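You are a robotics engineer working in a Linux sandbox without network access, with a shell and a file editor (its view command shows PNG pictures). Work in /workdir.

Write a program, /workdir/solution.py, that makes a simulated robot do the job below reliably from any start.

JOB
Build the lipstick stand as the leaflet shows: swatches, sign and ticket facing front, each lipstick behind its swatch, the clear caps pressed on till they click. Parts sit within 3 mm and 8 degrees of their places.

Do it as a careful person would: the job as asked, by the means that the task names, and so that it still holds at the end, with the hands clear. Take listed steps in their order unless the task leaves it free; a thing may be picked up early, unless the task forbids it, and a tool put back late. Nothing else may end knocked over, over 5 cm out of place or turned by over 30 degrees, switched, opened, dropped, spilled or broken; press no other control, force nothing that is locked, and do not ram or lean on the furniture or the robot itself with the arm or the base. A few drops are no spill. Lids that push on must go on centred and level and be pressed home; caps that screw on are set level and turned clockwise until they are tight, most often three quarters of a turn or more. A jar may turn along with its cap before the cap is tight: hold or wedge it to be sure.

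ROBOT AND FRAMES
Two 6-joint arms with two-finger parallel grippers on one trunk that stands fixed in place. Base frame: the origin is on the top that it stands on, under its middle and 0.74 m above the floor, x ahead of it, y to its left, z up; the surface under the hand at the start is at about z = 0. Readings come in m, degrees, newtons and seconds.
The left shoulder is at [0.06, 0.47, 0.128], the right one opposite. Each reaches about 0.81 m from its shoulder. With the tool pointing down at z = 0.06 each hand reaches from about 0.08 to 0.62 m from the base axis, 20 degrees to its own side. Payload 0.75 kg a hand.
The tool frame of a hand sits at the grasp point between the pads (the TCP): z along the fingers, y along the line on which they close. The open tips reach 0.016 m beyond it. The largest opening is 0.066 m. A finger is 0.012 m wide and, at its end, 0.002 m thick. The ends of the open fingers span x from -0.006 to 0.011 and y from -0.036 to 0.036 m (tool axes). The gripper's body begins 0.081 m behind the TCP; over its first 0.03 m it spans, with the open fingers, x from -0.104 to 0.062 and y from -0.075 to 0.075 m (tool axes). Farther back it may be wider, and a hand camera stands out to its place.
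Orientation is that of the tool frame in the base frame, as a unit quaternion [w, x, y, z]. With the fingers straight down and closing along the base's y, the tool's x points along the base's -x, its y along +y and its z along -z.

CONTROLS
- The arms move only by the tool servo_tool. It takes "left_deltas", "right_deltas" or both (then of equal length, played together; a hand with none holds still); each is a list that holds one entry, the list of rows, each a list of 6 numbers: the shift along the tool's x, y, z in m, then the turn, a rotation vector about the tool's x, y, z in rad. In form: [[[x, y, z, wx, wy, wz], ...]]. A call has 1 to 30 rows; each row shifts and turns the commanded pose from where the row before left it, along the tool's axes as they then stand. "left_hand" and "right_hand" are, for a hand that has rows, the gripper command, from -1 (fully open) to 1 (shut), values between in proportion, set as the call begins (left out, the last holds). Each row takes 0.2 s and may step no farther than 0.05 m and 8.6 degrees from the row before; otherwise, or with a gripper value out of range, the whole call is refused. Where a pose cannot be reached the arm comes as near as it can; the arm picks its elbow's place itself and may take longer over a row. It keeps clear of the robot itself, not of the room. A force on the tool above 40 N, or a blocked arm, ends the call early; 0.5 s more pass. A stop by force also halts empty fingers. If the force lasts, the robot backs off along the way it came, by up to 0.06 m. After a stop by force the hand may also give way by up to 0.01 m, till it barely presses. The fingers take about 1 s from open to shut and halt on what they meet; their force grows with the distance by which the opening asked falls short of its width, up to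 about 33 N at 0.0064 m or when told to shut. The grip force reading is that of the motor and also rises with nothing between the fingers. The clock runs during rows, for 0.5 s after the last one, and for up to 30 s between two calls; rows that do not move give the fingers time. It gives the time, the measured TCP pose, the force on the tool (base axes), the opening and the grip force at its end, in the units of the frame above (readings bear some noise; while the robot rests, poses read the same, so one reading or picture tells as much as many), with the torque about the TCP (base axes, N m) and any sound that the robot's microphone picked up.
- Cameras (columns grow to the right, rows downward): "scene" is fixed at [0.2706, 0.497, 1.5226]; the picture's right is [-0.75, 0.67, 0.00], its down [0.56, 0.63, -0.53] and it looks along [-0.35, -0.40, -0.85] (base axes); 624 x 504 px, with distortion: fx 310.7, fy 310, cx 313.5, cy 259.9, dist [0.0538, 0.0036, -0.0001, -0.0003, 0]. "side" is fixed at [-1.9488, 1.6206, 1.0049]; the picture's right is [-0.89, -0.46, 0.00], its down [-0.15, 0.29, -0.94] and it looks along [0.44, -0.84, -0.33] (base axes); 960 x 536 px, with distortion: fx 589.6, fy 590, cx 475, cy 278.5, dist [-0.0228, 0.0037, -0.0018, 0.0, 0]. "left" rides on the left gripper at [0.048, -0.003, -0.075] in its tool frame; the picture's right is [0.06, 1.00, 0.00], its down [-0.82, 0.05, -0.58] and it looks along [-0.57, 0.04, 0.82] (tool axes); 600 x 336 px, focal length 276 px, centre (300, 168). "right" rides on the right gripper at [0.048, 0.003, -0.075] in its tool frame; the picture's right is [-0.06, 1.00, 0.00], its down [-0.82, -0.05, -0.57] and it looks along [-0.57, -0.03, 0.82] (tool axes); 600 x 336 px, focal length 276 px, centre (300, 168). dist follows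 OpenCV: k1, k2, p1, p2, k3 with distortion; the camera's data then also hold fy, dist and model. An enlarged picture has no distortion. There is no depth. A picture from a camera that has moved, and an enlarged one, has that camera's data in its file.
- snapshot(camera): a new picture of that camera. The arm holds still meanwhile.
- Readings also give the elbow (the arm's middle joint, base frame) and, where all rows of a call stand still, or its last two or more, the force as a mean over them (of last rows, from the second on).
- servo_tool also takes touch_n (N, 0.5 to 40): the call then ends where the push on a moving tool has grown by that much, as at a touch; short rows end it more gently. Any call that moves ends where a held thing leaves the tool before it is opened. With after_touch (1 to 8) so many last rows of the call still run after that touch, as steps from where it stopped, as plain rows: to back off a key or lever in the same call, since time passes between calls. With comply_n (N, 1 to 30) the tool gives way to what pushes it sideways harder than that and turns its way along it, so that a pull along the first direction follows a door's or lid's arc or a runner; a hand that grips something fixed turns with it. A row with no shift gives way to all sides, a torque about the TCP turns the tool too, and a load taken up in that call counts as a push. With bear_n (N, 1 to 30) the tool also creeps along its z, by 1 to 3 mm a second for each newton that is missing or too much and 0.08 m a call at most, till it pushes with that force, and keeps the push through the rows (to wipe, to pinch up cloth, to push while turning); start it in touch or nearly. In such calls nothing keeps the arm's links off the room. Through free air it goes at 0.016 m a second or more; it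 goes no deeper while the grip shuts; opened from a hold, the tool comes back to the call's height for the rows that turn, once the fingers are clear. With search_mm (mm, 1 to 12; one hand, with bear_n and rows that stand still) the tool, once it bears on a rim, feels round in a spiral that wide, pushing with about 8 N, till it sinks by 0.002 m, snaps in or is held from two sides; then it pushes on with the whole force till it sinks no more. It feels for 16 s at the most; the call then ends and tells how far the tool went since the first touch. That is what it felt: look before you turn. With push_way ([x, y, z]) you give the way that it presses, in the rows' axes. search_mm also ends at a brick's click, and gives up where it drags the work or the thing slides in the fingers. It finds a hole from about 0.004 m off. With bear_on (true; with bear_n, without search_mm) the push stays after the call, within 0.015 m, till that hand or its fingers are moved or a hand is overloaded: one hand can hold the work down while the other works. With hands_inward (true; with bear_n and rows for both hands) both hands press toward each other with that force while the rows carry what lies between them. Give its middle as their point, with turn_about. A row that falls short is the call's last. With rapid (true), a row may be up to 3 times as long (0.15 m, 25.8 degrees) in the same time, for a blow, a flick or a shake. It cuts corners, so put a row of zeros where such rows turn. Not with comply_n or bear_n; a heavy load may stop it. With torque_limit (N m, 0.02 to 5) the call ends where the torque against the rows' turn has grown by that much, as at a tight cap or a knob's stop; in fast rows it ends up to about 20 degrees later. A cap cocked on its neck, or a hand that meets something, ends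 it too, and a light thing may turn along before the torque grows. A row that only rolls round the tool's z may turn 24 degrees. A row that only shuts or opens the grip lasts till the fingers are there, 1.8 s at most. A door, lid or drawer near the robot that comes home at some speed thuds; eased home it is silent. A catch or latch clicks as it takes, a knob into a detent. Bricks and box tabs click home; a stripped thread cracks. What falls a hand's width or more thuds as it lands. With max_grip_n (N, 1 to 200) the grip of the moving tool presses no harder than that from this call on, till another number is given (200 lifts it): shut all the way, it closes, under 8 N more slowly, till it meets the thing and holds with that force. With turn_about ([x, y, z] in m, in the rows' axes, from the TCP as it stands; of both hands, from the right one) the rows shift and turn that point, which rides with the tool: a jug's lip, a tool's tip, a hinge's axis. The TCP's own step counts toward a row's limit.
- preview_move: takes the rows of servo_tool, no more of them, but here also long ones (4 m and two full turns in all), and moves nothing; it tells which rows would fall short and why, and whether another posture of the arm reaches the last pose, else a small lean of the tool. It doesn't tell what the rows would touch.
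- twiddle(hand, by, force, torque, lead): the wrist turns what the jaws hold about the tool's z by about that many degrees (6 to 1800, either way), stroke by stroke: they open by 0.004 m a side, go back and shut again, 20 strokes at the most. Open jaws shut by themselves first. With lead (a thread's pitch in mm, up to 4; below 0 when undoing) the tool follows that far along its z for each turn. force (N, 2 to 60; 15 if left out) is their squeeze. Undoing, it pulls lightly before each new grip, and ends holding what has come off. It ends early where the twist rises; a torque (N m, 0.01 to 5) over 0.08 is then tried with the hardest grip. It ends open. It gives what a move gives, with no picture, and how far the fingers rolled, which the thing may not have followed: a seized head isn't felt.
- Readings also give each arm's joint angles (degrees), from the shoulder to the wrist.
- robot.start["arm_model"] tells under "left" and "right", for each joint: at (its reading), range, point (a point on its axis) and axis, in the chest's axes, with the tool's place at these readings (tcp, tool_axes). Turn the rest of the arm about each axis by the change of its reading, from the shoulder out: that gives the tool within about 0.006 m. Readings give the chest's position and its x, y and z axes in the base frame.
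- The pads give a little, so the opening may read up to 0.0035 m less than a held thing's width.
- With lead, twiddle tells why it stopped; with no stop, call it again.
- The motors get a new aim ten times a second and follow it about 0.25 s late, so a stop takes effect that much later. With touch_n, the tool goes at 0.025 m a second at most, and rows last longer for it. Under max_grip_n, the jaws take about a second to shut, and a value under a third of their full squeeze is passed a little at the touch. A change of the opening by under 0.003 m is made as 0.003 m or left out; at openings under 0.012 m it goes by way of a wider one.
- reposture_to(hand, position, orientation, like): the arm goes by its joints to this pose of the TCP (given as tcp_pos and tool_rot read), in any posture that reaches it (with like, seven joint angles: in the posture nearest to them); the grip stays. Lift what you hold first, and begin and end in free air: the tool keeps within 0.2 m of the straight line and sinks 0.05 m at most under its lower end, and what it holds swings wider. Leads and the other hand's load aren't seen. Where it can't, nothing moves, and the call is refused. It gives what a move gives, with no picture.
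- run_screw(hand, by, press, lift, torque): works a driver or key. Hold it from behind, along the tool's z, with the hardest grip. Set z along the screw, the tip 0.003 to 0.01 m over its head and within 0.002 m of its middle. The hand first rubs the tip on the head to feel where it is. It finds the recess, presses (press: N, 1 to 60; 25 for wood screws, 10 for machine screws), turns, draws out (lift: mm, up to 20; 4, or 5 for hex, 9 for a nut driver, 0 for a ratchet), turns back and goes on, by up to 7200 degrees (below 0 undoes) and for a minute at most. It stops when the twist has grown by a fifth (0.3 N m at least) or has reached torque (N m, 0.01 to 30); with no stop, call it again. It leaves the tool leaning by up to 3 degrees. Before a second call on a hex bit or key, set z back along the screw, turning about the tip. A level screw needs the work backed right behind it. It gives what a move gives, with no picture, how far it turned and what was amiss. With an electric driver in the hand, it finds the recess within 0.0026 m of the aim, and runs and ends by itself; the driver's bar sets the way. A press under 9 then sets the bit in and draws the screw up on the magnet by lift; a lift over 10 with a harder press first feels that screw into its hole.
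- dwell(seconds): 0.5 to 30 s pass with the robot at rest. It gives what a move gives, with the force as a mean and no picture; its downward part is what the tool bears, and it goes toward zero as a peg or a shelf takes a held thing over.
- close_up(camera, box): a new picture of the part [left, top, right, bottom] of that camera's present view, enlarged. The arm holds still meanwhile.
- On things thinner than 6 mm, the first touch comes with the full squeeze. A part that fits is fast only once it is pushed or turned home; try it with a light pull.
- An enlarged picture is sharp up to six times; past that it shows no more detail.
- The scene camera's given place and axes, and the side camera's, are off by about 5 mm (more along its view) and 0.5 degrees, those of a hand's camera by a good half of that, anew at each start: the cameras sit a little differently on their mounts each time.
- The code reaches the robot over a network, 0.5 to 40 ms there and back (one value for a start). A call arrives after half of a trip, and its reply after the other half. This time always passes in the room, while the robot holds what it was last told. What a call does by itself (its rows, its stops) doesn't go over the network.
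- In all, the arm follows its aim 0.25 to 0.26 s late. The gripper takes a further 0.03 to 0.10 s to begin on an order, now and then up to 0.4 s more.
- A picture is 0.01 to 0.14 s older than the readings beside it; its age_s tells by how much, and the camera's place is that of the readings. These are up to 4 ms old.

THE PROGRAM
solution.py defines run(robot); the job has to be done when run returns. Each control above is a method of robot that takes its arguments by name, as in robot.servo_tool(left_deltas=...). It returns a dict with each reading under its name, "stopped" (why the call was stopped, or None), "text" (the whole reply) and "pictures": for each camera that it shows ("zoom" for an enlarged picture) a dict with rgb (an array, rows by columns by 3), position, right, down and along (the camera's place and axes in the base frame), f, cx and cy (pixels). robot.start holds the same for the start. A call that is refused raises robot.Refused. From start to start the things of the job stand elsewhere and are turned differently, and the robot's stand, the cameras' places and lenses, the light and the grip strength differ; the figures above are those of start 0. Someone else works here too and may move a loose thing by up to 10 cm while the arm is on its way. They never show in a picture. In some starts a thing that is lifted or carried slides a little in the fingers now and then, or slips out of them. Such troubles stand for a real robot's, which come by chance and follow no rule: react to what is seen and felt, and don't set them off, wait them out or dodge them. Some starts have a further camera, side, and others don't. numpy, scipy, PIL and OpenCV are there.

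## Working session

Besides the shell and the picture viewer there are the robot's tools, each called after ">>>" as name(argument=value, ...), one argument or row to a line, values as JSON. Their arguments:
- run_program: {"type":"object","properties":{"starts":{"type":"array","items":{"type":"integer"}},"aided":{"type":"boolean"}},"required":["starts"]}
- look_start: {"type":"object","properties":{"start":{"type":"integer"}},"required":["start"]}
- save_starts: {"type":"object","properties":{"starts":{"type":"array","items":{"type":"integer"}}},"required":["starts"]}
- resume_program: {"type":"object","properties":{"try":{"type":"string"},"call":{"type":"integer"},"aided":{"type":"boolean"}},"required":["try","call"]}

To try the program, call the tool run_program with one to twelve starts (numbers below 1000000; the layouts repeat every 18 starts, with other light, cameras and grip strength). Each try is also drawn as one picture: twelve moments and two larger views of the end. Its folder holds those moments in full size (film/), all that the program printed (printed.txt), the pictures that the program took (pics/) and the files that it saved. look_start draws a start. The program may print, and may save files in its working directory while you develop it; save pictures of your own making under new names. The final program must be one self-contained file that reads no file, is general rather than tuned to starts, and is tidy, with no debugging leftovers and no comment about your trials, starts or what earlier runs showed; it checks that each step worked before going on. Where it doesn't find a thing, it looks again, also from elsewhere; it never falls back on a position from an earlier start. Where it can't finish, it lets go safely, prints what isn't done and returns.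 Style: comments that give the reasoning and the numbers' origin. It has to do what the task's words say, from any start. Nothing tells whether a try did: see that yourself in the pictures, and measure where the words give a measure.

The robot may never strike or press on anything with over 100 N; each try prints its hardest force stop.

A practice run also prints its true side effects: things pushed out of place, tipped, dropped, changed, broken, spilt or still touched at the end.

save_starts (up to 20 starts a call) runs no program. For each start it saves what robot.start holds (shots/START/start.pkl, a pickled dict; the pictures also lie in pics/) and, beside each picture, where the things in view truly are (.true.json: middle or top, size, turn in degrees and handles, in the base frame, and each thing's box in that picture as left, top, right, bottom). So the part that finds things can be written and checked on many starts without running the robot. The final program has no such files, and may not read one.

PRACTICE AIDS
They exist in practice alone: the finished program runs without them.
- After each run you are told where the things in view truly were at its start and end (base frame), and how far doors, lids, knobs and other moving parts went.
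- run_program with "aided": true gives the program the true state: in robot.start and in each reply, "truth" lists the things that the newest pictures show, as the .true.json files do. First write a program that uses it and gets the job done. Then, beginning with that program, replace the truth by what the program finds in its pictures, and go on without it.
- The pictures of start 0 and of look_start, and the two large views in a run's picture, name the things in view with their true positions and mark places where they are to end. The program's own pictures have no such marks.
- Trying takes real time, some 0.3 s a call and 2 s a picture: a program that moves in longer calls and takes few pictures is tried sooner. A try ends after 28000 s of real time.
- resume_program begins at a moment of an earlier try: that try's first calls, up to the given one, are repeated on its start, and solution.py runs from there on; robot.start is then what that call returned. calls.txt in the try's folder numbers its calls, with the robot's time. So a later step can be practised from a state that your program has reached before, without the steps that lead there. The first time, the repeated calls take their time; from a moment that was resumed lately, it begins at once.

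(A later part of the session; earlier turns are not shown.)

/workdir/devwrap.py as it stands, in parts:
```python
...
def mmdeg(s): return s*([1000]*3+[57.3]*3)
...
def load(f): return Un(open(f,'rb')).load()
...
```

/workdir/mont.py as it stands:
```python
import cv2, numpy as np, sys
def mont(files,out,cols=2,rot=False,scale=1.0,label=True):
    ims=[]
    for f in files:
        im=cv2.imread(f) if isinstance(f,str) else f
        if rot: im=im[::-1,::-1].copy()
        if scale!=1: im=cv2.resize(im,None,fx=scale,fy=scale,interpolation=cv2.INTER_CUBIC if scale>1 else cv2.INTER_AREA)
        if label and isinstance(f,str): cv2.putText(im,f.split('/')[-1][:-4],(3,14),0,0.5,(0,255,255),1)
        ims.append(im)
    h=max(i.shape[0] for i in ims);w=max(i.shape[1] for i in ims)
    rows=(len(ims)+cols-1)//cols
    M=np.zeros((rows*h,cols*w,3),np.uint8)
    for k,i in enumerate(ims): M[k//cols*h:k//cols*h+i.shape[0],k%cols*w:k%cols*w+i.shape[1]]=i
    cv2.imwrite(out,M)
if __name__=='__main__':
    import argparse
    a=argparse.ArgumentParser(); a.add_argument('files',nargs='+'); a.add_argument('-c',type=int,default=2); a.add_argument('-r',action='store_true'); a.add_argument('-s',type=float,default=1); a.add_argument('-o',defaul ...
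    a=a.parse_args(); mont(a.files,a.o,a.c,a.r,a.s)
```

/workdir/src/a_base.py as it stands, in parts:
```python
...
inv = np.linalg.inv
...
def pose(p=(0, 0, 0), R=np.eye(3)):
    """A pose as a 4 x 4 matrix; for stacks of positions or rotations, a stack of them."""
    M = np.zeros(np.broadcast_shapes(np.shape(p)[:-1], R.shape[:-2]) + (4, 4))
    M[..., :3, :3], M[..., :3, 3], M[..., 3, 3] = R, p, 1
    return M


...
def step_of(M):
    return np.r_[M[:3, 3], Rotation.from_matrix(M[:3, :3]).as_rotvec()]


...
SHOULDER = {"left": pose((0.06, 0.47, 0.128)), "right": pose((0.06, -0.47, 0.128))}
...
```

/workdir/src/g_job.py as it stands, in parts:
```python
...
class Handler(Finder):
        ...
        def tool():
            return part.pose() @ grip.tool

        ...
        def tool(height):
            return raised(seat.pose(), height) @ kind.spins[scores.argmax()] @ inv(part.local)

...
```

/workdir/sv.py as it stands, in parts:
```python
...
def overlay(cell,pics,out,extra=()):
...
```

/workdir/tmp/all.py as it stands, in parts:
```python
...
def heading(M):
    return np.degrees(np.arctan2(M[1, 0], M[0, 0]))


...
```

>>> run_program(
  starts=[76,94,112,56,77,78,79,80,81,82],
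  aided=true,
)

```text
start 76: the program ran to its end; ended at 3708 s after 1077 calls; force stops 0; side effects: none; picture: runs/041_start76/film.png
truly, at the start (base frame, m): lipstick stand plinth middle [0.273, 0.035, 0.011], turned -73.0 degrees; stepped side panel middle [0.341, 0.26, 0.066], turned -90.0 degrees; stepped side panel middle [0.341, 0.2, 0.066], turned -90.0 degrees; pale swatch bar middle [0.353, -0.23, 0.008], turned -101.0 degrees; dark swatch bar middle [0.448, -0.234, 0.008], turned -95.0 degrees; header sign middle [0.453, 0.28, 0.047], turned -90.0 degrees; price ticket middle [0.336, 0.34, 0.028], turned -90.0 degrees; white swab cup middle [0.167, 0.222, 0.021], turned -78.0 degrees; grey swab cup middle [0.223, 0.304, 0.021], turned -123.0 degrees; beige lipstick middle [0.158, -0.252, 0.034], turned -90.0 degrees; pink lipstick middle [0.277, -0.13, 0.034], turned -110.0 degrees; orange lipstick middle [0.151, -0.32, 0.034], turned -107.0 degrees; red lipstick middle [0.149, -0.177, 0.034], turned -104.0 degrees; purple lipstick middle [0.159, -0.376, 0.034], turned -82.0 degrees; brown lipstick middle [0.27, -0.243, 0.034], turned -73.0 degrees; lipstick cap middle [0.278, -0.195, 0.022], turned -80.0 degrees
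truly, at the end (base frame, m): lipstick stand plinth middle [0.273, 0.035, 0.011], turned -73.0 degrees; stepped side panel middle [0.349, 0.295, 0.021], turned -15.0 degrees; stepped side panel middle [0.323, -0.038, 0.07], turned -73.0 degrees; pale swatch bar middle [0.353, -0.23, 0.008], turned -101.0 degrees; dark swatch bar middle [0.448, -0.234, 0.008], turned -95.0 degrees; header sign middle [0.453, 0.28, 0.047], turned -90.0 degrees; price ticket middle [0.334, 0.341, 0.028], turned -90.0 degrees; white swab cup middle [0.167, 0.222, 0.021], turned -78.0 degrees; grey swab cup middle [0.223, 0.304, 0.021], turned -123.0 degrees; beige lipstick middle [0.158, -0.252, 0.034], turned -90.0 degrees; pink lipstick middle [0.277, -0.13, 0.034], turned -110.0 degrees; orange lipstick middle [0.151, -0.32, 0.034], turned -107.0 degrees; red lipstick middle [0.149, -0.177, 0.034], turned -104.0 degrees; purple lipstick middle [0.159, -0.376, 0.034], turned -82.0 degrees; brown lipstick middle [0.27, -0.243, 0.034], turned -73.0 degrees; lipstick cap middle [0.278, -0.195, 0.022], turned -80.0 degrees
[154] LYING lipstick [467.03 172.36]
missing ['bar', 'cap', 'cap', 'cap', 'cap', 'cap']
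Setback at the right panel: the panel isn't where it was.
Setback at the right panel: the panel isn't where it was.
Setback at the right panel: the panel doesn't go into its place.
Setback at the left panel: the left panel is nowhere to be seen.
Setback at the left panel: the left panel is nowhere to be seen.
Setback at the left panel: the left panel is nowhere to be seen.
Setback at the left panel: the left panel is nowhere to be seen.
seat)
    ~~~~~~~~~~~~^^^^^^^^^^^^^^^
  File "solution.py", line 2301, in <lambda>
    setattr(cls,name,lambda self,*a,**k:f(old,self,*a,**k))
                                        ~^^^^^^^^^^^^^^^^^
  File "solution.py", line 2468, in _
    if D.troubles[key]>MAX_TROUBLE: raise RuntimeError('dev abort')
                                    ^^^^^^^^^^^^^^^^^^^^^^^^^^^^^^^
RuntimeError: dev abort

0!+h!+h+h+h+h!+h-+H 1!!! 628MB cpu 1927
calls 1077 pics 370 5756s

start 94: the program ran to its end; ended at 1302 s after 862 calls; force stops 0; side effects: none; picture: runs/041_start94/film.png
truly, at the start (base frame, m): lipstick stand plinth middle [0.273, 0.035, 0.011], turned -73.0 degrees; stepped side panel middle [0.341, 0.26, 0.066], turned -90.0 degrees; stepped side panel middle [0.341, 0.2, 0.066], turned -90.0 degrees; pale swatch bar middle [0.353, -0.23, 0.008], turned -101.0 degrees; dark swatch bar middle [0.448, -0.234, 0.008], turned -95.0 degrees; header sign middle [0.453, 0.28, 0.047], turned -90.0 degrees; price ticket middle [0.336, 0.34, 0.028], turned -90.0 degrees; white swab cup middle [0.167, 0.222, 0.021], turned -78.0 degrees; grey swab cup middle [0.223, 0.304, 0.021], turned -123.0 degrees; beige lipstick middle [0.158, -0.252, 0.034], turned -90.0 degrees; pink lipstick middle [0.277, -0.13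, 0.034], turned -110.0 degrees; orange lipstick middle [0.151, -0.32, 0.034], turned -107.0 degrees; red lipstick middle [0.149, -0.177, 0.034], turned -104.0 degrees; purple lipstick middle [0.159, -0.376, 0.034], turned -82.0 degrees; brown lipstick middle [0.27, -0.243, 0.034], turned -73.0 degrees; lipstick cap middle [0.278, -0.195, 0.022], turned -80.0 degrees
truly, at the end (base frame, m): lipstick stand plinth middle [0.273, 0.035, 0.011], turned -73.0 degrees; stepped side panel middle [0.271, 0.124, 0.07], turned -73.0 degrees; stepped side panel middle [0.323, -0.038, 0.07], turned -73.0 degrees; pale swatch bar middle [0.264, 0.033, 0.046], turned -72.0 degrees; dark swatch bar middle [0.305, 0.046, 0.086], turned -72.0 degrees; header sign middle [0.337, 0.055, 0.145], turned -72.0 degrees; price ticket middle [0.21, 0.015, 0.032], turned -73.0 degrees; white swab cup middle [0.195, 0.089, 0.035], turned 75.0 degrees; grey swab cup middle [0.24, -0.054, 0.035], turned 0.0 degrees; beige lipstick middle [0.25, 0.078, 0.076], turned 139.0 degrees; pink lipstick middle [0.263, 0.033, 0.076], turned 147.0 degrees; orange lipstick middle [0.278, -0.011, 0.076], turned 106.0 degrees; red lipstick middle [0.291, 0.091, 0.116], turned 139.0 degrees; purple lipstick middle [0.305, 0.046, 0.116], turned 101.0 degrees; brown lipstick middle [0.319, 0.001, 0.116], turned -161.0 degrees; lipstick cap middle [0.305, 0.046, 0.136], turned -168.0 degrees
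0+H 1+H 2+H 3+H 4+++H 5+H 6xx+H 7+H 8+H 9+H 10+H 11++H(16) 12+--+H(16) 13++H(20) 14++H(20) 15+-+H(16) 16+-+H(16) 17+H 18+H 19+H 303MB cpu 109
calls 862 pics 142 2115s

start 112: the program ran to its end; ended at 1394 s after 854 calls; force stops 0; side effects: none; picture: runs/041_start112/film.png
truly, at the start (base frame, m): lipstick stand plinth middle [0.273, 0.035, 0.011], turned -73.0 degrees; stepped side panel middle [0.341, 0.26, 0.066], turned -90.0 degrees; stepped side panel middle [0.341, 0.2, 0.066], turned -90.0 degrees; pale swatch bar middle [0.353, -0.23, 0.008], turned -101.0 degrees; dark swatch bar middle [0.448, -0.234, 0.008], turned -95.0 degrees; header sign middle [0.453, 0.28, 0.047], turned -90.0 degrees; price ticket middle [0.336, 0.34, 0.028], turned -90.0 degrees; white swab cup middle [0.167, 0.222, 0.021], turned -78.0 degrees; grey swab cup middle [0.223, 0.304, 0.021], turned -123.0 degrees; beige lipstick middle [0.158, -0.252, 0.034], turned -90.0 degrees; pink lipstick middle [0.277, -0.13, 0.034], turned -110.0 degrees; orange lipstick middle [0.151, -0.32, 0.034], turned -107.0 degrees; red lipstick middle [0.149, -0.177, 0.034], turned -104.0 degrees; purple lipstick middle [0.159, -0.376, 0.034], turned -82.0 degrees; brown lipstick middle [0.27, -0.243, 0.034], turned -73.0 degrees; lipstick cap middle [0.278, -0.195, 0.022], turned -80.0 degrees
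truly, at the end (base frame, m): lipstick stand plinth middle [0.273, 0.036, 0.011], turned -73.0 degrees; stepped side panel middle [0.272, 0.125, 0.07], turned -73.0 degrees; stepped side panel middle [0.323, -0.038, 0.07], turned -73.0 degrees; pale swatch bar middle [0.265, 0.034, 0.046], turned -73.0 degrees; dark swatch bar middle [0.306, 0.046, 0.086], turned -73.0 degrees; header sign middle [0.337, 0.055, 0.145], turned -73.0 degrees; price ticket middle [0.211, 0.016, 0.032], turned -73.0 degrees; white swab cup middle [0.196, 0.09, 0.035], turned 73.0 degrees; grey swab cup middle [0.241, -0.054, 0.035], turned 1.0 degrees; beige lipstick middle [0.251, 0.078, 0.076], turned 168.0 degrees; pink lipstick middle [0.265, 0.033, 0.076], turned 149.0 degrees; orange lipstick middle [0.279, -0.011, 0.076], turned 105.0 degrees; red lipstick middle [0.291, 0.091, 0.116], turned 139.0 degrees; purple lipstick middle [0.306, 0.046, 0.116], turned 98.0 degrees; brown lipstick middle [0.32, 0.002, 0.116], turned -160.0 degrees; lipstick cap middle [0.306, 0.046, 0.136], turned -168.0 degrees
Setback at the sign: the left arm was stopped in row 8 (left hand): the held thing left the tool; the commanded pose is now the measured one.
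0+H 1+H 2+H 3+H 4!+++H 5+H 6xx+H 7+H 8-+H 9+H 10---h+H 11+-+H(12) 12++H(16) 13++H(12) 14++H(16) 15++H(16) 16++H(16) 17+H 18+H 19+H 314MB cpu 130
calls 854 pics 157 2184s

start 56: the program ran to its end; ended at 1481 s after 877 calls; force stops 0; side effects: none; picture: runs/041_start56/film.png
truly, at the start (base frame, m): lipstick stand plinth middle [0.266, -0.003, 0.011], turned -88.0 degrees; stepped side panel middle [0.341, 0.21, 0.066], turned -90.0 degrees; stepped side panel middle [0.341, 0.15, 0.066], turned -90.0 degrees; pale swatch bar middle [0.337, -0.263, 0.008], turned -91.0 degrees; dark swatch bar middle [0.416, -0.285, 0.008], turned -101.0 degrees; header sign middle [0.453, 0.23, 0.047], turned -90.0 degrees; price ticket middle [0.336, 0.29, 0.028], turned -90.0 degrees; white swab cup middle [0.245, 0.15, 0.021], turned -83.0 degrees; grey swab cup middle [0.088, 0.208, 0.021], turned -88.0 degrees; beige lipstick middle [0.278, -0.344, 0.034], turned -103.0 degrees; pink lipstick middle [0.391, -0.106, 0.034], turned -83.0 degrees; orange lipstick middle [0.329, -0.473, 0.034], turned -115.0 degrees; red lipstick middle [0.24, -0.15, 0.034], turned -95.0 degrees; purple lipstick middle [0.379, -0.423, 0.034], turned -65.0 degrees; brown lipstick middle [0.288, -0.285, 0.034], turned -103.0 degrees; eye brush middle [0.266, 0.492, 0.013], turned -90.0 degrees
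truly, at the end (base frame, m): lipstick stand plinth middle [0.266, -0.004, 0.011], turned -88.0 degrees; stepped side panel middle [0.289, 0.083, 0.07], turned -88.0 degrees; stepped side panel middle [0.294, -0.087, 0.07], turned -88.0 degrees; pale swatch bar middle [0.258, -0.003, 0.046], turned -88.0 degrees; dark swatch bar middle [0.3, -0.002, 0.086], turned -88.0 degrees; header sign middle [0.334, -0.001, 0.145], turned -88.0 degrees; price ticket middle [0.201, -0.006, 0.032], turned -88.0 degrees; white swab cup middle [0.206, 0.069, 0.035], turned -96.0 degrees; grey swab cup middle [0.211, -0.081, 0.035], turned 67.0 degrees; beige lipstick middle [0.257, 0.044, 0.076], turned 139.0 degrees; pink lipstick middle [0.258, -0.003, 0.076], turned -157.0 degrees; orange lipstick middle [0.26, -0.05, 0.076], turned -23.0 degrees; red lipstick middle [0.299, 0.045, 0.116], turned 174.0 degrees; purple lipstick middle [0.3, -0.001, 0.116], turned 43.0 degrees; brown lipstick middle [0.302, -0.048, 0.116], turned 124.0 degrees; lipstick cap middle [0.258, -0.003, 0.096], turned 97.0 degrees
0-+H 1+H 2+H 3+H 4++---h+++H 5+H 6+H 7+H 8+H 9+H 10+H 11+--+H(12) 12+-+H(16) 13+-+H(12) 14++H(20) 15+-+H(16) 16xxxM++H(8) 17+H 18+H 19+H 404MB cpu 200
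calls 877 pics 157 2494s

start 77: the program ran to its end; ended at 1496 s after 910 calls; force stops 0; side effects: none; picture: runs/041_start77/film.png
truly, at the start (base frame, m): lipstick stand plinth middle [0.264, -0.046, 0.011], turned -95.0 degrees; stepped side panel middle [0.341, 0.21, 0.066], turned -90.0 degrees; stepped side panel middle [0.341, 0.15, 0.066], turned -90.0 degrees; pale swatch bar middle [0.352, -0.334, 0.008], turned -78.0 degrees; dark swatch bar middle [0.449, -0.271, 0.008], turned -89.0 degrees; header sign middle [0.453, 0.23, 0.047], turned -90.0 degrees; price ticket middle [0.336, 0.29, 0.028], turned -90.0 degrees; white swab cup middle [0.132, 0.057, 0.021], turned -107.0 degrees; grey swab cup middle [0.099, 0.15, 0.021], turned -97.0 degrees; beige lipstick middle [0.155, -0.34, 0.034], turned -93.0 degrees; pink lipstick middle [0.398, -0.061, 0.034], turned -123.0 degrees; orange lipstick middle [0.265, -0.445, 0.034], turned -70.0 degrees; red lipstick middle [0.393, -0.18, 0.034], turned -62.0 degrees; purple lipstick middle [0.281, -0.402, 0.034], turned -84.0 degrees; brown lipstick middle [0.262, -0.295, 0.034], turned -115.0 degrees; lipstick cap middle [0.269, -0.226, 0.022], turned -52.0 degrees
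truly, at the end (base frame, m): lipstick stand plinth middle [0.264, -0.046, 0.011], turned -95.0 degrees; stepped side panel middle [0.282, -0.132, 0.07], turned -95.0 degrees; stepped side panel middle [0.296, 0.037, 0.07], turned -95.0 degrees; pale swatch bar middle [0.256, -0.044, 0.046], turned -95.0 degrees; dark swatch bar middle [0.297, -0.048, 0.086], turned -95.0 degrees; header sign middle [0.33, -0.052, 0.145], turned -95.0 degrees; price ticket middle [0.198, -0.041, 0.032], turned -95.0 degrees; white swab cup middle [0.213, 0.033, 0.035], turned 22.0 degrees; grey swab cup middle [0.2, -0.115, 0.035], turned -175.0 degrees; beige lipstick middle [0.26, 0.003, 0.076], turned -23.0 degrees; pink lipstick middle [0.256, -0.044, 0.076], turned 126.0 degrees; orange lipstick middle [0.252, -0.09, 0.076], turned 29.0 degrees; red lipstick middle [0.301, -0.002, 0.116], turned -127.0 degrees; purple lipstick middle [0.297, -0.048, 0.116], turned 44.0 degrees; brown lipstick middle [0.294, -0.095, 0.116], turned 134.0 degrees; lipstick cap middle [0.301, -0.002, 0.136], turned -146.0 degrees
Setback at the grey cup: the cup isn't where it was.
0+H 1+H 2+H 3+H 4+++H 5+H 6+H 7+H 8+H 9--+H 10-+H 11+---h++H(16) 12+-+H(20) 13++H(8) 14++H(12) 15++H(16) 16++H(16) 17+H 18+H 19!+H 316MB cpu 148
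calls 910 pics 161 2357s

start 78: the program ran to its end; ended at 1352 s after 847 calls; force stops 0; side effects: none; picture: runs/041_start78/film.png
truly, at the start (base frame, m): lipstick stand plinth middle [0.255, -0.038, 0.011], turned -84.0 degrees; stepped side panel middle [0.341, 0.21, 0.066], turned -90.0 degrees; stepped side panel middle [0.341, 0.15, 0.066], turned -90.0 degrees; pale swatch bar middle [0.356, -0.359, 0.008], turned -99.0 degrees; dark swatch bar middle [0.433, -0.32, 0.008], turned -93.0 degrees; header sign middle [0.453, 0.23, 0.047], turned -90.0 degrees; price ticket middle [0.336, 0.29, 0.028], turned -90.0 degrees; white swab cup middle [0.241, 0.155, 0.021], turned -62.0 degrees; grey swab cup middle [0.223, 0.236, 0.021], turned -81.0 degrees; beige lipstick middle [0.371, -0.214, 0.034], turned -124.0 degrees; pink lipstick middle [0.277, -0.201, 0.034], turned -89.0 degrees; orange lipstick middle [0.291, -0.441, 0.034], turned -94.0 degrees; red lipstick middle [0.328, -0.2, 0.034], turned -78.0 degrees; purple lipstick middle [0.156, -0.368, 0.034], turned -63.0 degrees; brown lipstick middle [0.272, -0.333, 0.034], turned -116.0 degrees; lipstick cap middle [0.231, -0.195, 0.022], turned -121.0 degrees
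truly, at the end (base frame, m): lipstick stand plinth middle [0.255, -0.038, 0.011], turned -84.0 degrees; stepped side panel middle [0.272, 0.05, 0.07], turned -85.0 degrees; stepped side panel middle [0.288, -0.119, 0.07], turned -85.0 degrees; pale swatch bar middle [0.247, -0.037, 0.046], turned -84.0 degrees; dark swatch bar middle [0.289, -0.033, 0.086], turned -84.0 degrees; header sign middle [0.322, -0.032, 0.145], turned -84.0 degrees; price ticket middle [0.189, -0.044, 0.032], turned -84.0 degrees; white swab cup middle [0.19, 0.032, 0.035], turned -87.0 degrees; grey swab cup middle [0.204, -0.118, 0.035], turned -134.0 degrees; beige lipstick middle [0.242, 0.01, 0.076], turned 152.0 degrees; pink lipstick middle [0.247, -0.037, 0.076], turned 159.0 degrees; orange lipstick middle [0.252, -0.084, 0.076], turned 3.0 degrees; red lipstick middle [0.284, 0.014, 0.116], turned 153.0 degrees; purple lipstick middle [0.289, -0.033, 0.116], turned 35.0 degrees; lipstick cap middle [0.284, 0.014, 0.136], turned -53.0 degrees; lipstick cap middle [0.242, 0.01, 0.096], turned -153.0 degrees
Setback at the dark bar: the bar isn't where it was.
0+H 1+H 2+H 3!+H 4+++H 5+H 6+H 7+H 8-+H 9+H 10--+H 11++H(8) 12+-+H(20) 13++H(20) 14+-+H(16) 15++H(20) 16++H(12) 17+H 18+H 19+H 315MB cpu 141
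calls 847 pics 155 2153s

start 79: the program ran to its end; ended at 1567 s after 907 calls; force stops 0; side effects: none; picture: runs/041_start79/film.png
truly, at the start (base frame, m): lipstick stand plinth middle [0.25, -0.037, 0.011], turned -81.0 degrees; stepped side panel middle [0.341, 0.21, 0.066], turned -90.0 degrees; stepped side panel middle [0.341, 0.15, 0.066], turned -90.0 degrees; pale swatch bar middle [0.332, -0.278, 0.008], turned -82.0 degrees; dark swatch bar middle [0.417, -0.279, 0.008], turned -97.0 degrees; header sign middle [0.453, 0.23, 0.047], turned -90.0 degrees; price ticket middle [0.336, 0.29, 0.028], turned -90.0 degrees; white swab cup middle [0.105, 0.127, 0.021], turned -124.0 degrees; grey swab cup middle [0.168, 0.22, 0.021], turned -99.0 degrees; beige lipstick middle [0.252, -0.336, 0.034], turned -81.0 degrees; pink lipstick middle [0.255, -0.191, 0.034], turned -77.0 degrees; orange lipstick middle [0.337, -0.44, 0.034], turned -111.0 degrees; red lipstick middle [0.251, -0.247, 0.034], turned -78.0 degrees; purple lipstick middle [0.171, -0.366, 0.034], turned -77.0 degrees; brown lipstick middle [0.271, -0.294, 0.034], turned -90.0 degrees; sponge applicator middle [0.266, 0.448, 0.013], turned -90.0 degrees
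truly, at the end (base frame, m): lipstick stand plinth middle [0.25, -0.037, 0.011], turned -81.0 degrees; stepped side panel middle [0.262, 0.051, 0.07], turned -81.0 degrees; stepped side panel middle [0.288, -0.117, 0.07], turned -81.0 degrees; pale swatch bar middle [0.242, -0.039, 0.046], turned -81.0 degrees; dark swatch bar middle [0.283, -0.032, 0.086], turned -81.0 degrees; header sign middle [0.317, -0.027, 0.145], turned -81.0 degrees; price ticket middle [0.185, -0.048, 0.032], turned -81.0 degrees; white swab cup middle [0.182, 0.028, 0.035], turned 38.0 degrees; grey swab cup middle [0.204, -0.12, 0.035], turned 47.0 degrees; beige lipstick middle [0.235, 0.007, 0.076], turned 152.0 degrees; pink lipstick middle [0.243, -0.039, 0.076], turned 144.0 degrees; orange lipstick middle [0.25, -0.085, 0.076], turned -11.0 degrees; red lipstick middle [0.276, 0.014, 0.116], turned 171.0 degrees; purple lipstick middle [0.283, -0.033, 0.116], turned 113.0 degrees; brown lipstick middle [0.291, -0.078, 0.116], turned 10.0 degrees; lipstick cap middle [0.276, 0.014, 0.136], turned 159.0 degrees
Setback at the sign: the sign slipped out of the fingers.
Setback at the sign: the sign isn't where it was.
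0+H 1+H 2+h+H 3+H 4!!+++H 5+H 6+H 7+H 8+H 9+H 10+H 11+--+H(20) 12++H(16) 13+-+H(20) 14++H(16) 15++H(12) 16++H(8) 17+H 18+H 19+H 377MB cpu 188
calls 907 pics 189 2434s

start 80: the program ran to its end; ended at 1306 s after 857 calls; force stops 0; side effects: none; picture: runs/041_start80/film.png
truly, at the start (base frame, m): lipstick stand plinth middle [0.262, 0.023, 0.011], turned -61.0 degrees; stepped side panel middle [0.341, 0.26, 0.066], turned -90.0 degrees; stepped side panel middle [0.341, 0.2, 0.066], turned -90.0 degrees; pale swatch bar middle [0.327, -0.259, 0.008], turned -88.0 degrees; dark swatch bar middle [0.409, -0.234, 0.008], turned -97.0 degrees; header sign middle [0.453, 0.28, 0.047], turned -90.0 degrees; price ticket middle [0.336, 0.34, 0.028], turned -90.0 degrees; white swab cup middle [0.208, 0.228, 0.021], turned -93.0 degrees; grey swab cup middle [0.14, 0.221, 0.021], turned -119.0 degrees; beige lipstick middle [0.159, -0.282, 0.034], turned -108.0 degrees; pink lipstick middle [0.259, -0.146, 0.034], turned -88.0 degrees; orange lipstick middle [0.157, -0.362, 0.034], turned -72.0 degrees; red lipstick middle [0.272, -0.193, 0.034], turned -97.0 degrees; purple lipstick middle [0.259, -0.284, 0.034], turned -75.0 degrees; brown lipstick middle [0.154, -0.211, 0.034], turned -123.0 degrees; lipstick stand leaflet middle [0.58, -0.318, 0.133], turned -89.0 degrees
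truly, at the end (base frame, m): lipstick stand plinth middle [0.262, 0.023, 0.011], turned -61.0 degrees; stepped side panel middle [0.242, 0.11, 0.07], turned -61.0 degrees; stepped side panel middle [0.325, -0.038, 0.07], turned -61.0 degrees; pale swatch bar middle [0.255, 0.02, 0.046], turned -61.0 degrees; dark swatch bar middle [0.291, 0.041, 0.086], turned -61.0 degrees; header sign middle [0.321, 0.056, 0.145], turned -61.0 degrees; price ticket middle [0.204, -0.008, 0.032], turned -61.0 degrees; white swab cup middle [0.175, 0.061, 0.035], turned 54.0 degrees; grey swab cup middle [0.247, -0.071, 0.035], turned 44.0 degrees; beige lipstick middle [0.231, 0.062, 0.076], turned 126.0 degrees; pink lipstick middle [0.255, 0.02, 0.076], turned -29.0 degrees; orange lipstick middle [0.278, -0.021, 0.076], turned 9.0 degrees; red lipstick middle [0.268, 0.081, 0.116], turned -157.0 degrees; purple lipstick middle [0.291, 0.04, 0.116], turned 29.0 degrees; brown lipstick middle [0.314, 0.0, 0.116], turned -49.0 degrees; lipstick cap middle [0.291, 0.04, 0.136], turned -6.0 degrees
0+H 1+H 2+H 3+H 4+++H 5+H 6+H 7+H 8+H 9-+H 10+H 11+-+H(16) 12++H(20) 13++H(16) 14++H(16) 15+--+H(16) 16++H(16) 17+H 18+H 19+H 299MB cpu 115
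calls 857 pics 144 2079s

start 81: the program ran to its end; ended at 1365 s after 830 calls; force stops 0; side effects: none; picture: runs/041_start81/film.png
truly, at the start (base frame, m): lipstick stand plinth middle [0.327, -0.046, 0.011], turned -90.0 degrees; stepped side panel middle [0.341, 0.21, 0.066], turned -90.0 degrees; stepped side panel middle [0.341, 0.15, 0.066], turned -90.0 degrees; pale swatch bar middle [0.33, -0.353, 0.008], turned -96.0 degrees; dark swatch bar middle [0.42, -0.344, 0.008], turned -89.0 degrees; header sign middle [0.453, 0.23, 0.047], turned -90.0 degrees; price ticket middle [0.336, 0.29, 0.028], turned -90.0 degrees; white swab cup middle [0.182, 0.099, 0.021], turned -86.0 degrees; grey swab cup middle [0.093, 0.115, 0.021], turned -113.0 degrees; beige lipstick middle [0.165, -0.248, 0.034], turned -66.0 degrees; pink lipstick middle [0.192, -0.053, 0.034], turned -90.0 degrees; orange lipstick middle [0.296, -0.49, 0.034], turned -93.0 degrees; red lipstick middle [0.306, -0.184, 0.034], turned -92.0 degrees; purple lipstick middle [0.259, -0.402, 0.034], turned -101.0 degrees; brown lipstick middle [0.249, -0.188, 0.034], turned -99.0 degrees; eye brush middle [0.266, 0.492, 0.013], turned -90.0 degrees
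truly, at the end (base frame, m): lipstick stand plinth middle [0.327, -0.045, 0.011], turned -90.0 degrees; stepped side panel middle [0.352, -0.13, 0.07], turned -90.0 degrees; stepped side panel middle [0.353, 0.04, 0.07], turned -90.0 degrees; pale swatch bar middle [0.319, -0.044, 0.046], turned -90.0 degrees; dark swatch bar middle [0.361, -0.045, 0.086], turned -90.0 degrees; header sign middle [0.394, -0.046, 0.145], turned -90.0 degrees; price ticket middle [0.261, -0.045, 0.032], turned -91.0 degrees; white swab cup middle [0.27, 0.03, 0.035], turned -118.0 degrees; grey swab cup middle [0.269, -0.12, 0.035], turned 172.0 degrees; beige lipstick middle [0.32, 0.003, 0.076], turned 144.0 degrees; pink lipstick middle [0.319, -0.044, 0.076], turned 136.0 degrees; orange lipstick middle [0.319, -0.091, 0.076], turned 11.0 degrees; red lipstick middle [0.362, 0.002, 0.116], turned -167.0 degrees; purple lipstick middle [0.361, -0.044, 0.116], turned 18.0 degrees; brown lipstick middle [0.361, -0.091, 0.116], turned 126.0 degrees; lipstick cap middle [0.32, 0.003, 0.096], turned -5.0 degrees
0-+H 1+H 2+h+H 3+H 4+++H 5+H 6+H 7+H 8+H 9+H 10+H 11+---h+-+H(16) 12++H(20) 13++H(16) 14++H(16) 15++H(12) 16++H(20) 17-+H 18+H 19+H 309MB cpu 139
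calls 830 pics 158 2163s

start 82: the program ran to its end; ended at 1451 s after 967 calls; force stops 0; side effects: none; picture: runs/041_start82/film.png
truly, at the start (base frame, m): lipstick stand plinth middle [0.286, -0.02, 0.011], turned -76.0 degrees; stepped side panel middle [0.341, 0.21, 0.066], turned -90.0 degrees; stepped side panel middle [0.341, 0.15, 0.066], turned -90.0 degrees; pale swatch bar middle [0.344, -0.302, 0.008], turned -86.0 degrees; dark swatch bar middle [0.43, -0.325, 0.008], turned -80.0 degrees; header sign middle [0.453, 0.23, 0.047], turned -90.0 degrees; price ticket middle [0.336, 0.29, 0.028], turned -90.0 degrees; white swab cup middle [0.107, 0.019, 0.021], turned -98.0 degrees; grey swab cup middle [0.163, 0.194, 0.021], turned -53.0 degrees; beige lipstick middle [0.17, -0.23, 0.034], turned -111.0 degrees; pink lipstick middle [0.278, -0.176, 0.034], turned -78.0 degrees; orange lipstick middle [0.294, -0.471, 0.034], turned -57.0 degrees; red lipstick middle [0.271, -0.229, 0.034], turned -73.0 degrees; purple lipstick middle [0.252, -0.332, 0.034], turned -99.0 degrees; brown lipstick middle [0.255, -0.289, 0.034], turned -95.0 degrees; lipstick cap middle [0.123, -0.093, 0.022], turned -63.0 degrees
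truly, at the end (base frame, m): lipstick stand plinth middle [0.285, -0.019, 0.011], turned -76.0 degrees; stepped side panel middle [0.29, 0.07, 0.07], turned -76.0 degrees; stepped side panel middle [0.331, -0.095, 0.07], turned -76.0 degrees; pale swatch bar middle [0.278, -0.02, 0.046], turned -76.0 degrees; dark swatch bar middle [0.318, -0.01, 0.086], turned -76.0 degrees; header sign middle [0.35, -0.002, 0.145], turned -76.0 degrees; price ticket middle [0.221, -0.035, 0.032], turned -76.0 degrees; white swab cup middle [0.211, 0.04, 0.035], turned 126.0 degrees; grey swab cup middle [0.248, -0.106, 0.035], turned 80.0 degrees; beige lipstick middle [0.266, 0.025, 0.076], turned -53.0 degrees; pink lipstick middle [0.278, -0.02, 0.076], turned -23.0 degrees; orange lipstick middle [0.289, -0.065, 0.076], turned 76.0 degrees; red lipstick middle [0.307, 0.036, 0.116], turned -164.0 degrees; purple lipstick middle [0.319, -0.01, 0.116], turned -174.0 degrees; lipstick cap middle [0.307, 0.036, 0.136], turned 141.0 degrees; lipstick cap middle [0.266, 0.025, 0.096], turned -1.0 degrees
0+H 1+H 2+H 3+H 4+-+---h++-+H 5+H 6+H 7+H 8+H 9---h+H 10-+H 11+-+H(12) 12++H(12) 13+-+H(12) 14+--+H(20) 15+-+H(12) 16++H(12) 17+H 18-+H 19+H 310MB cpu 131
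calls 967 pics 156 2398s
```

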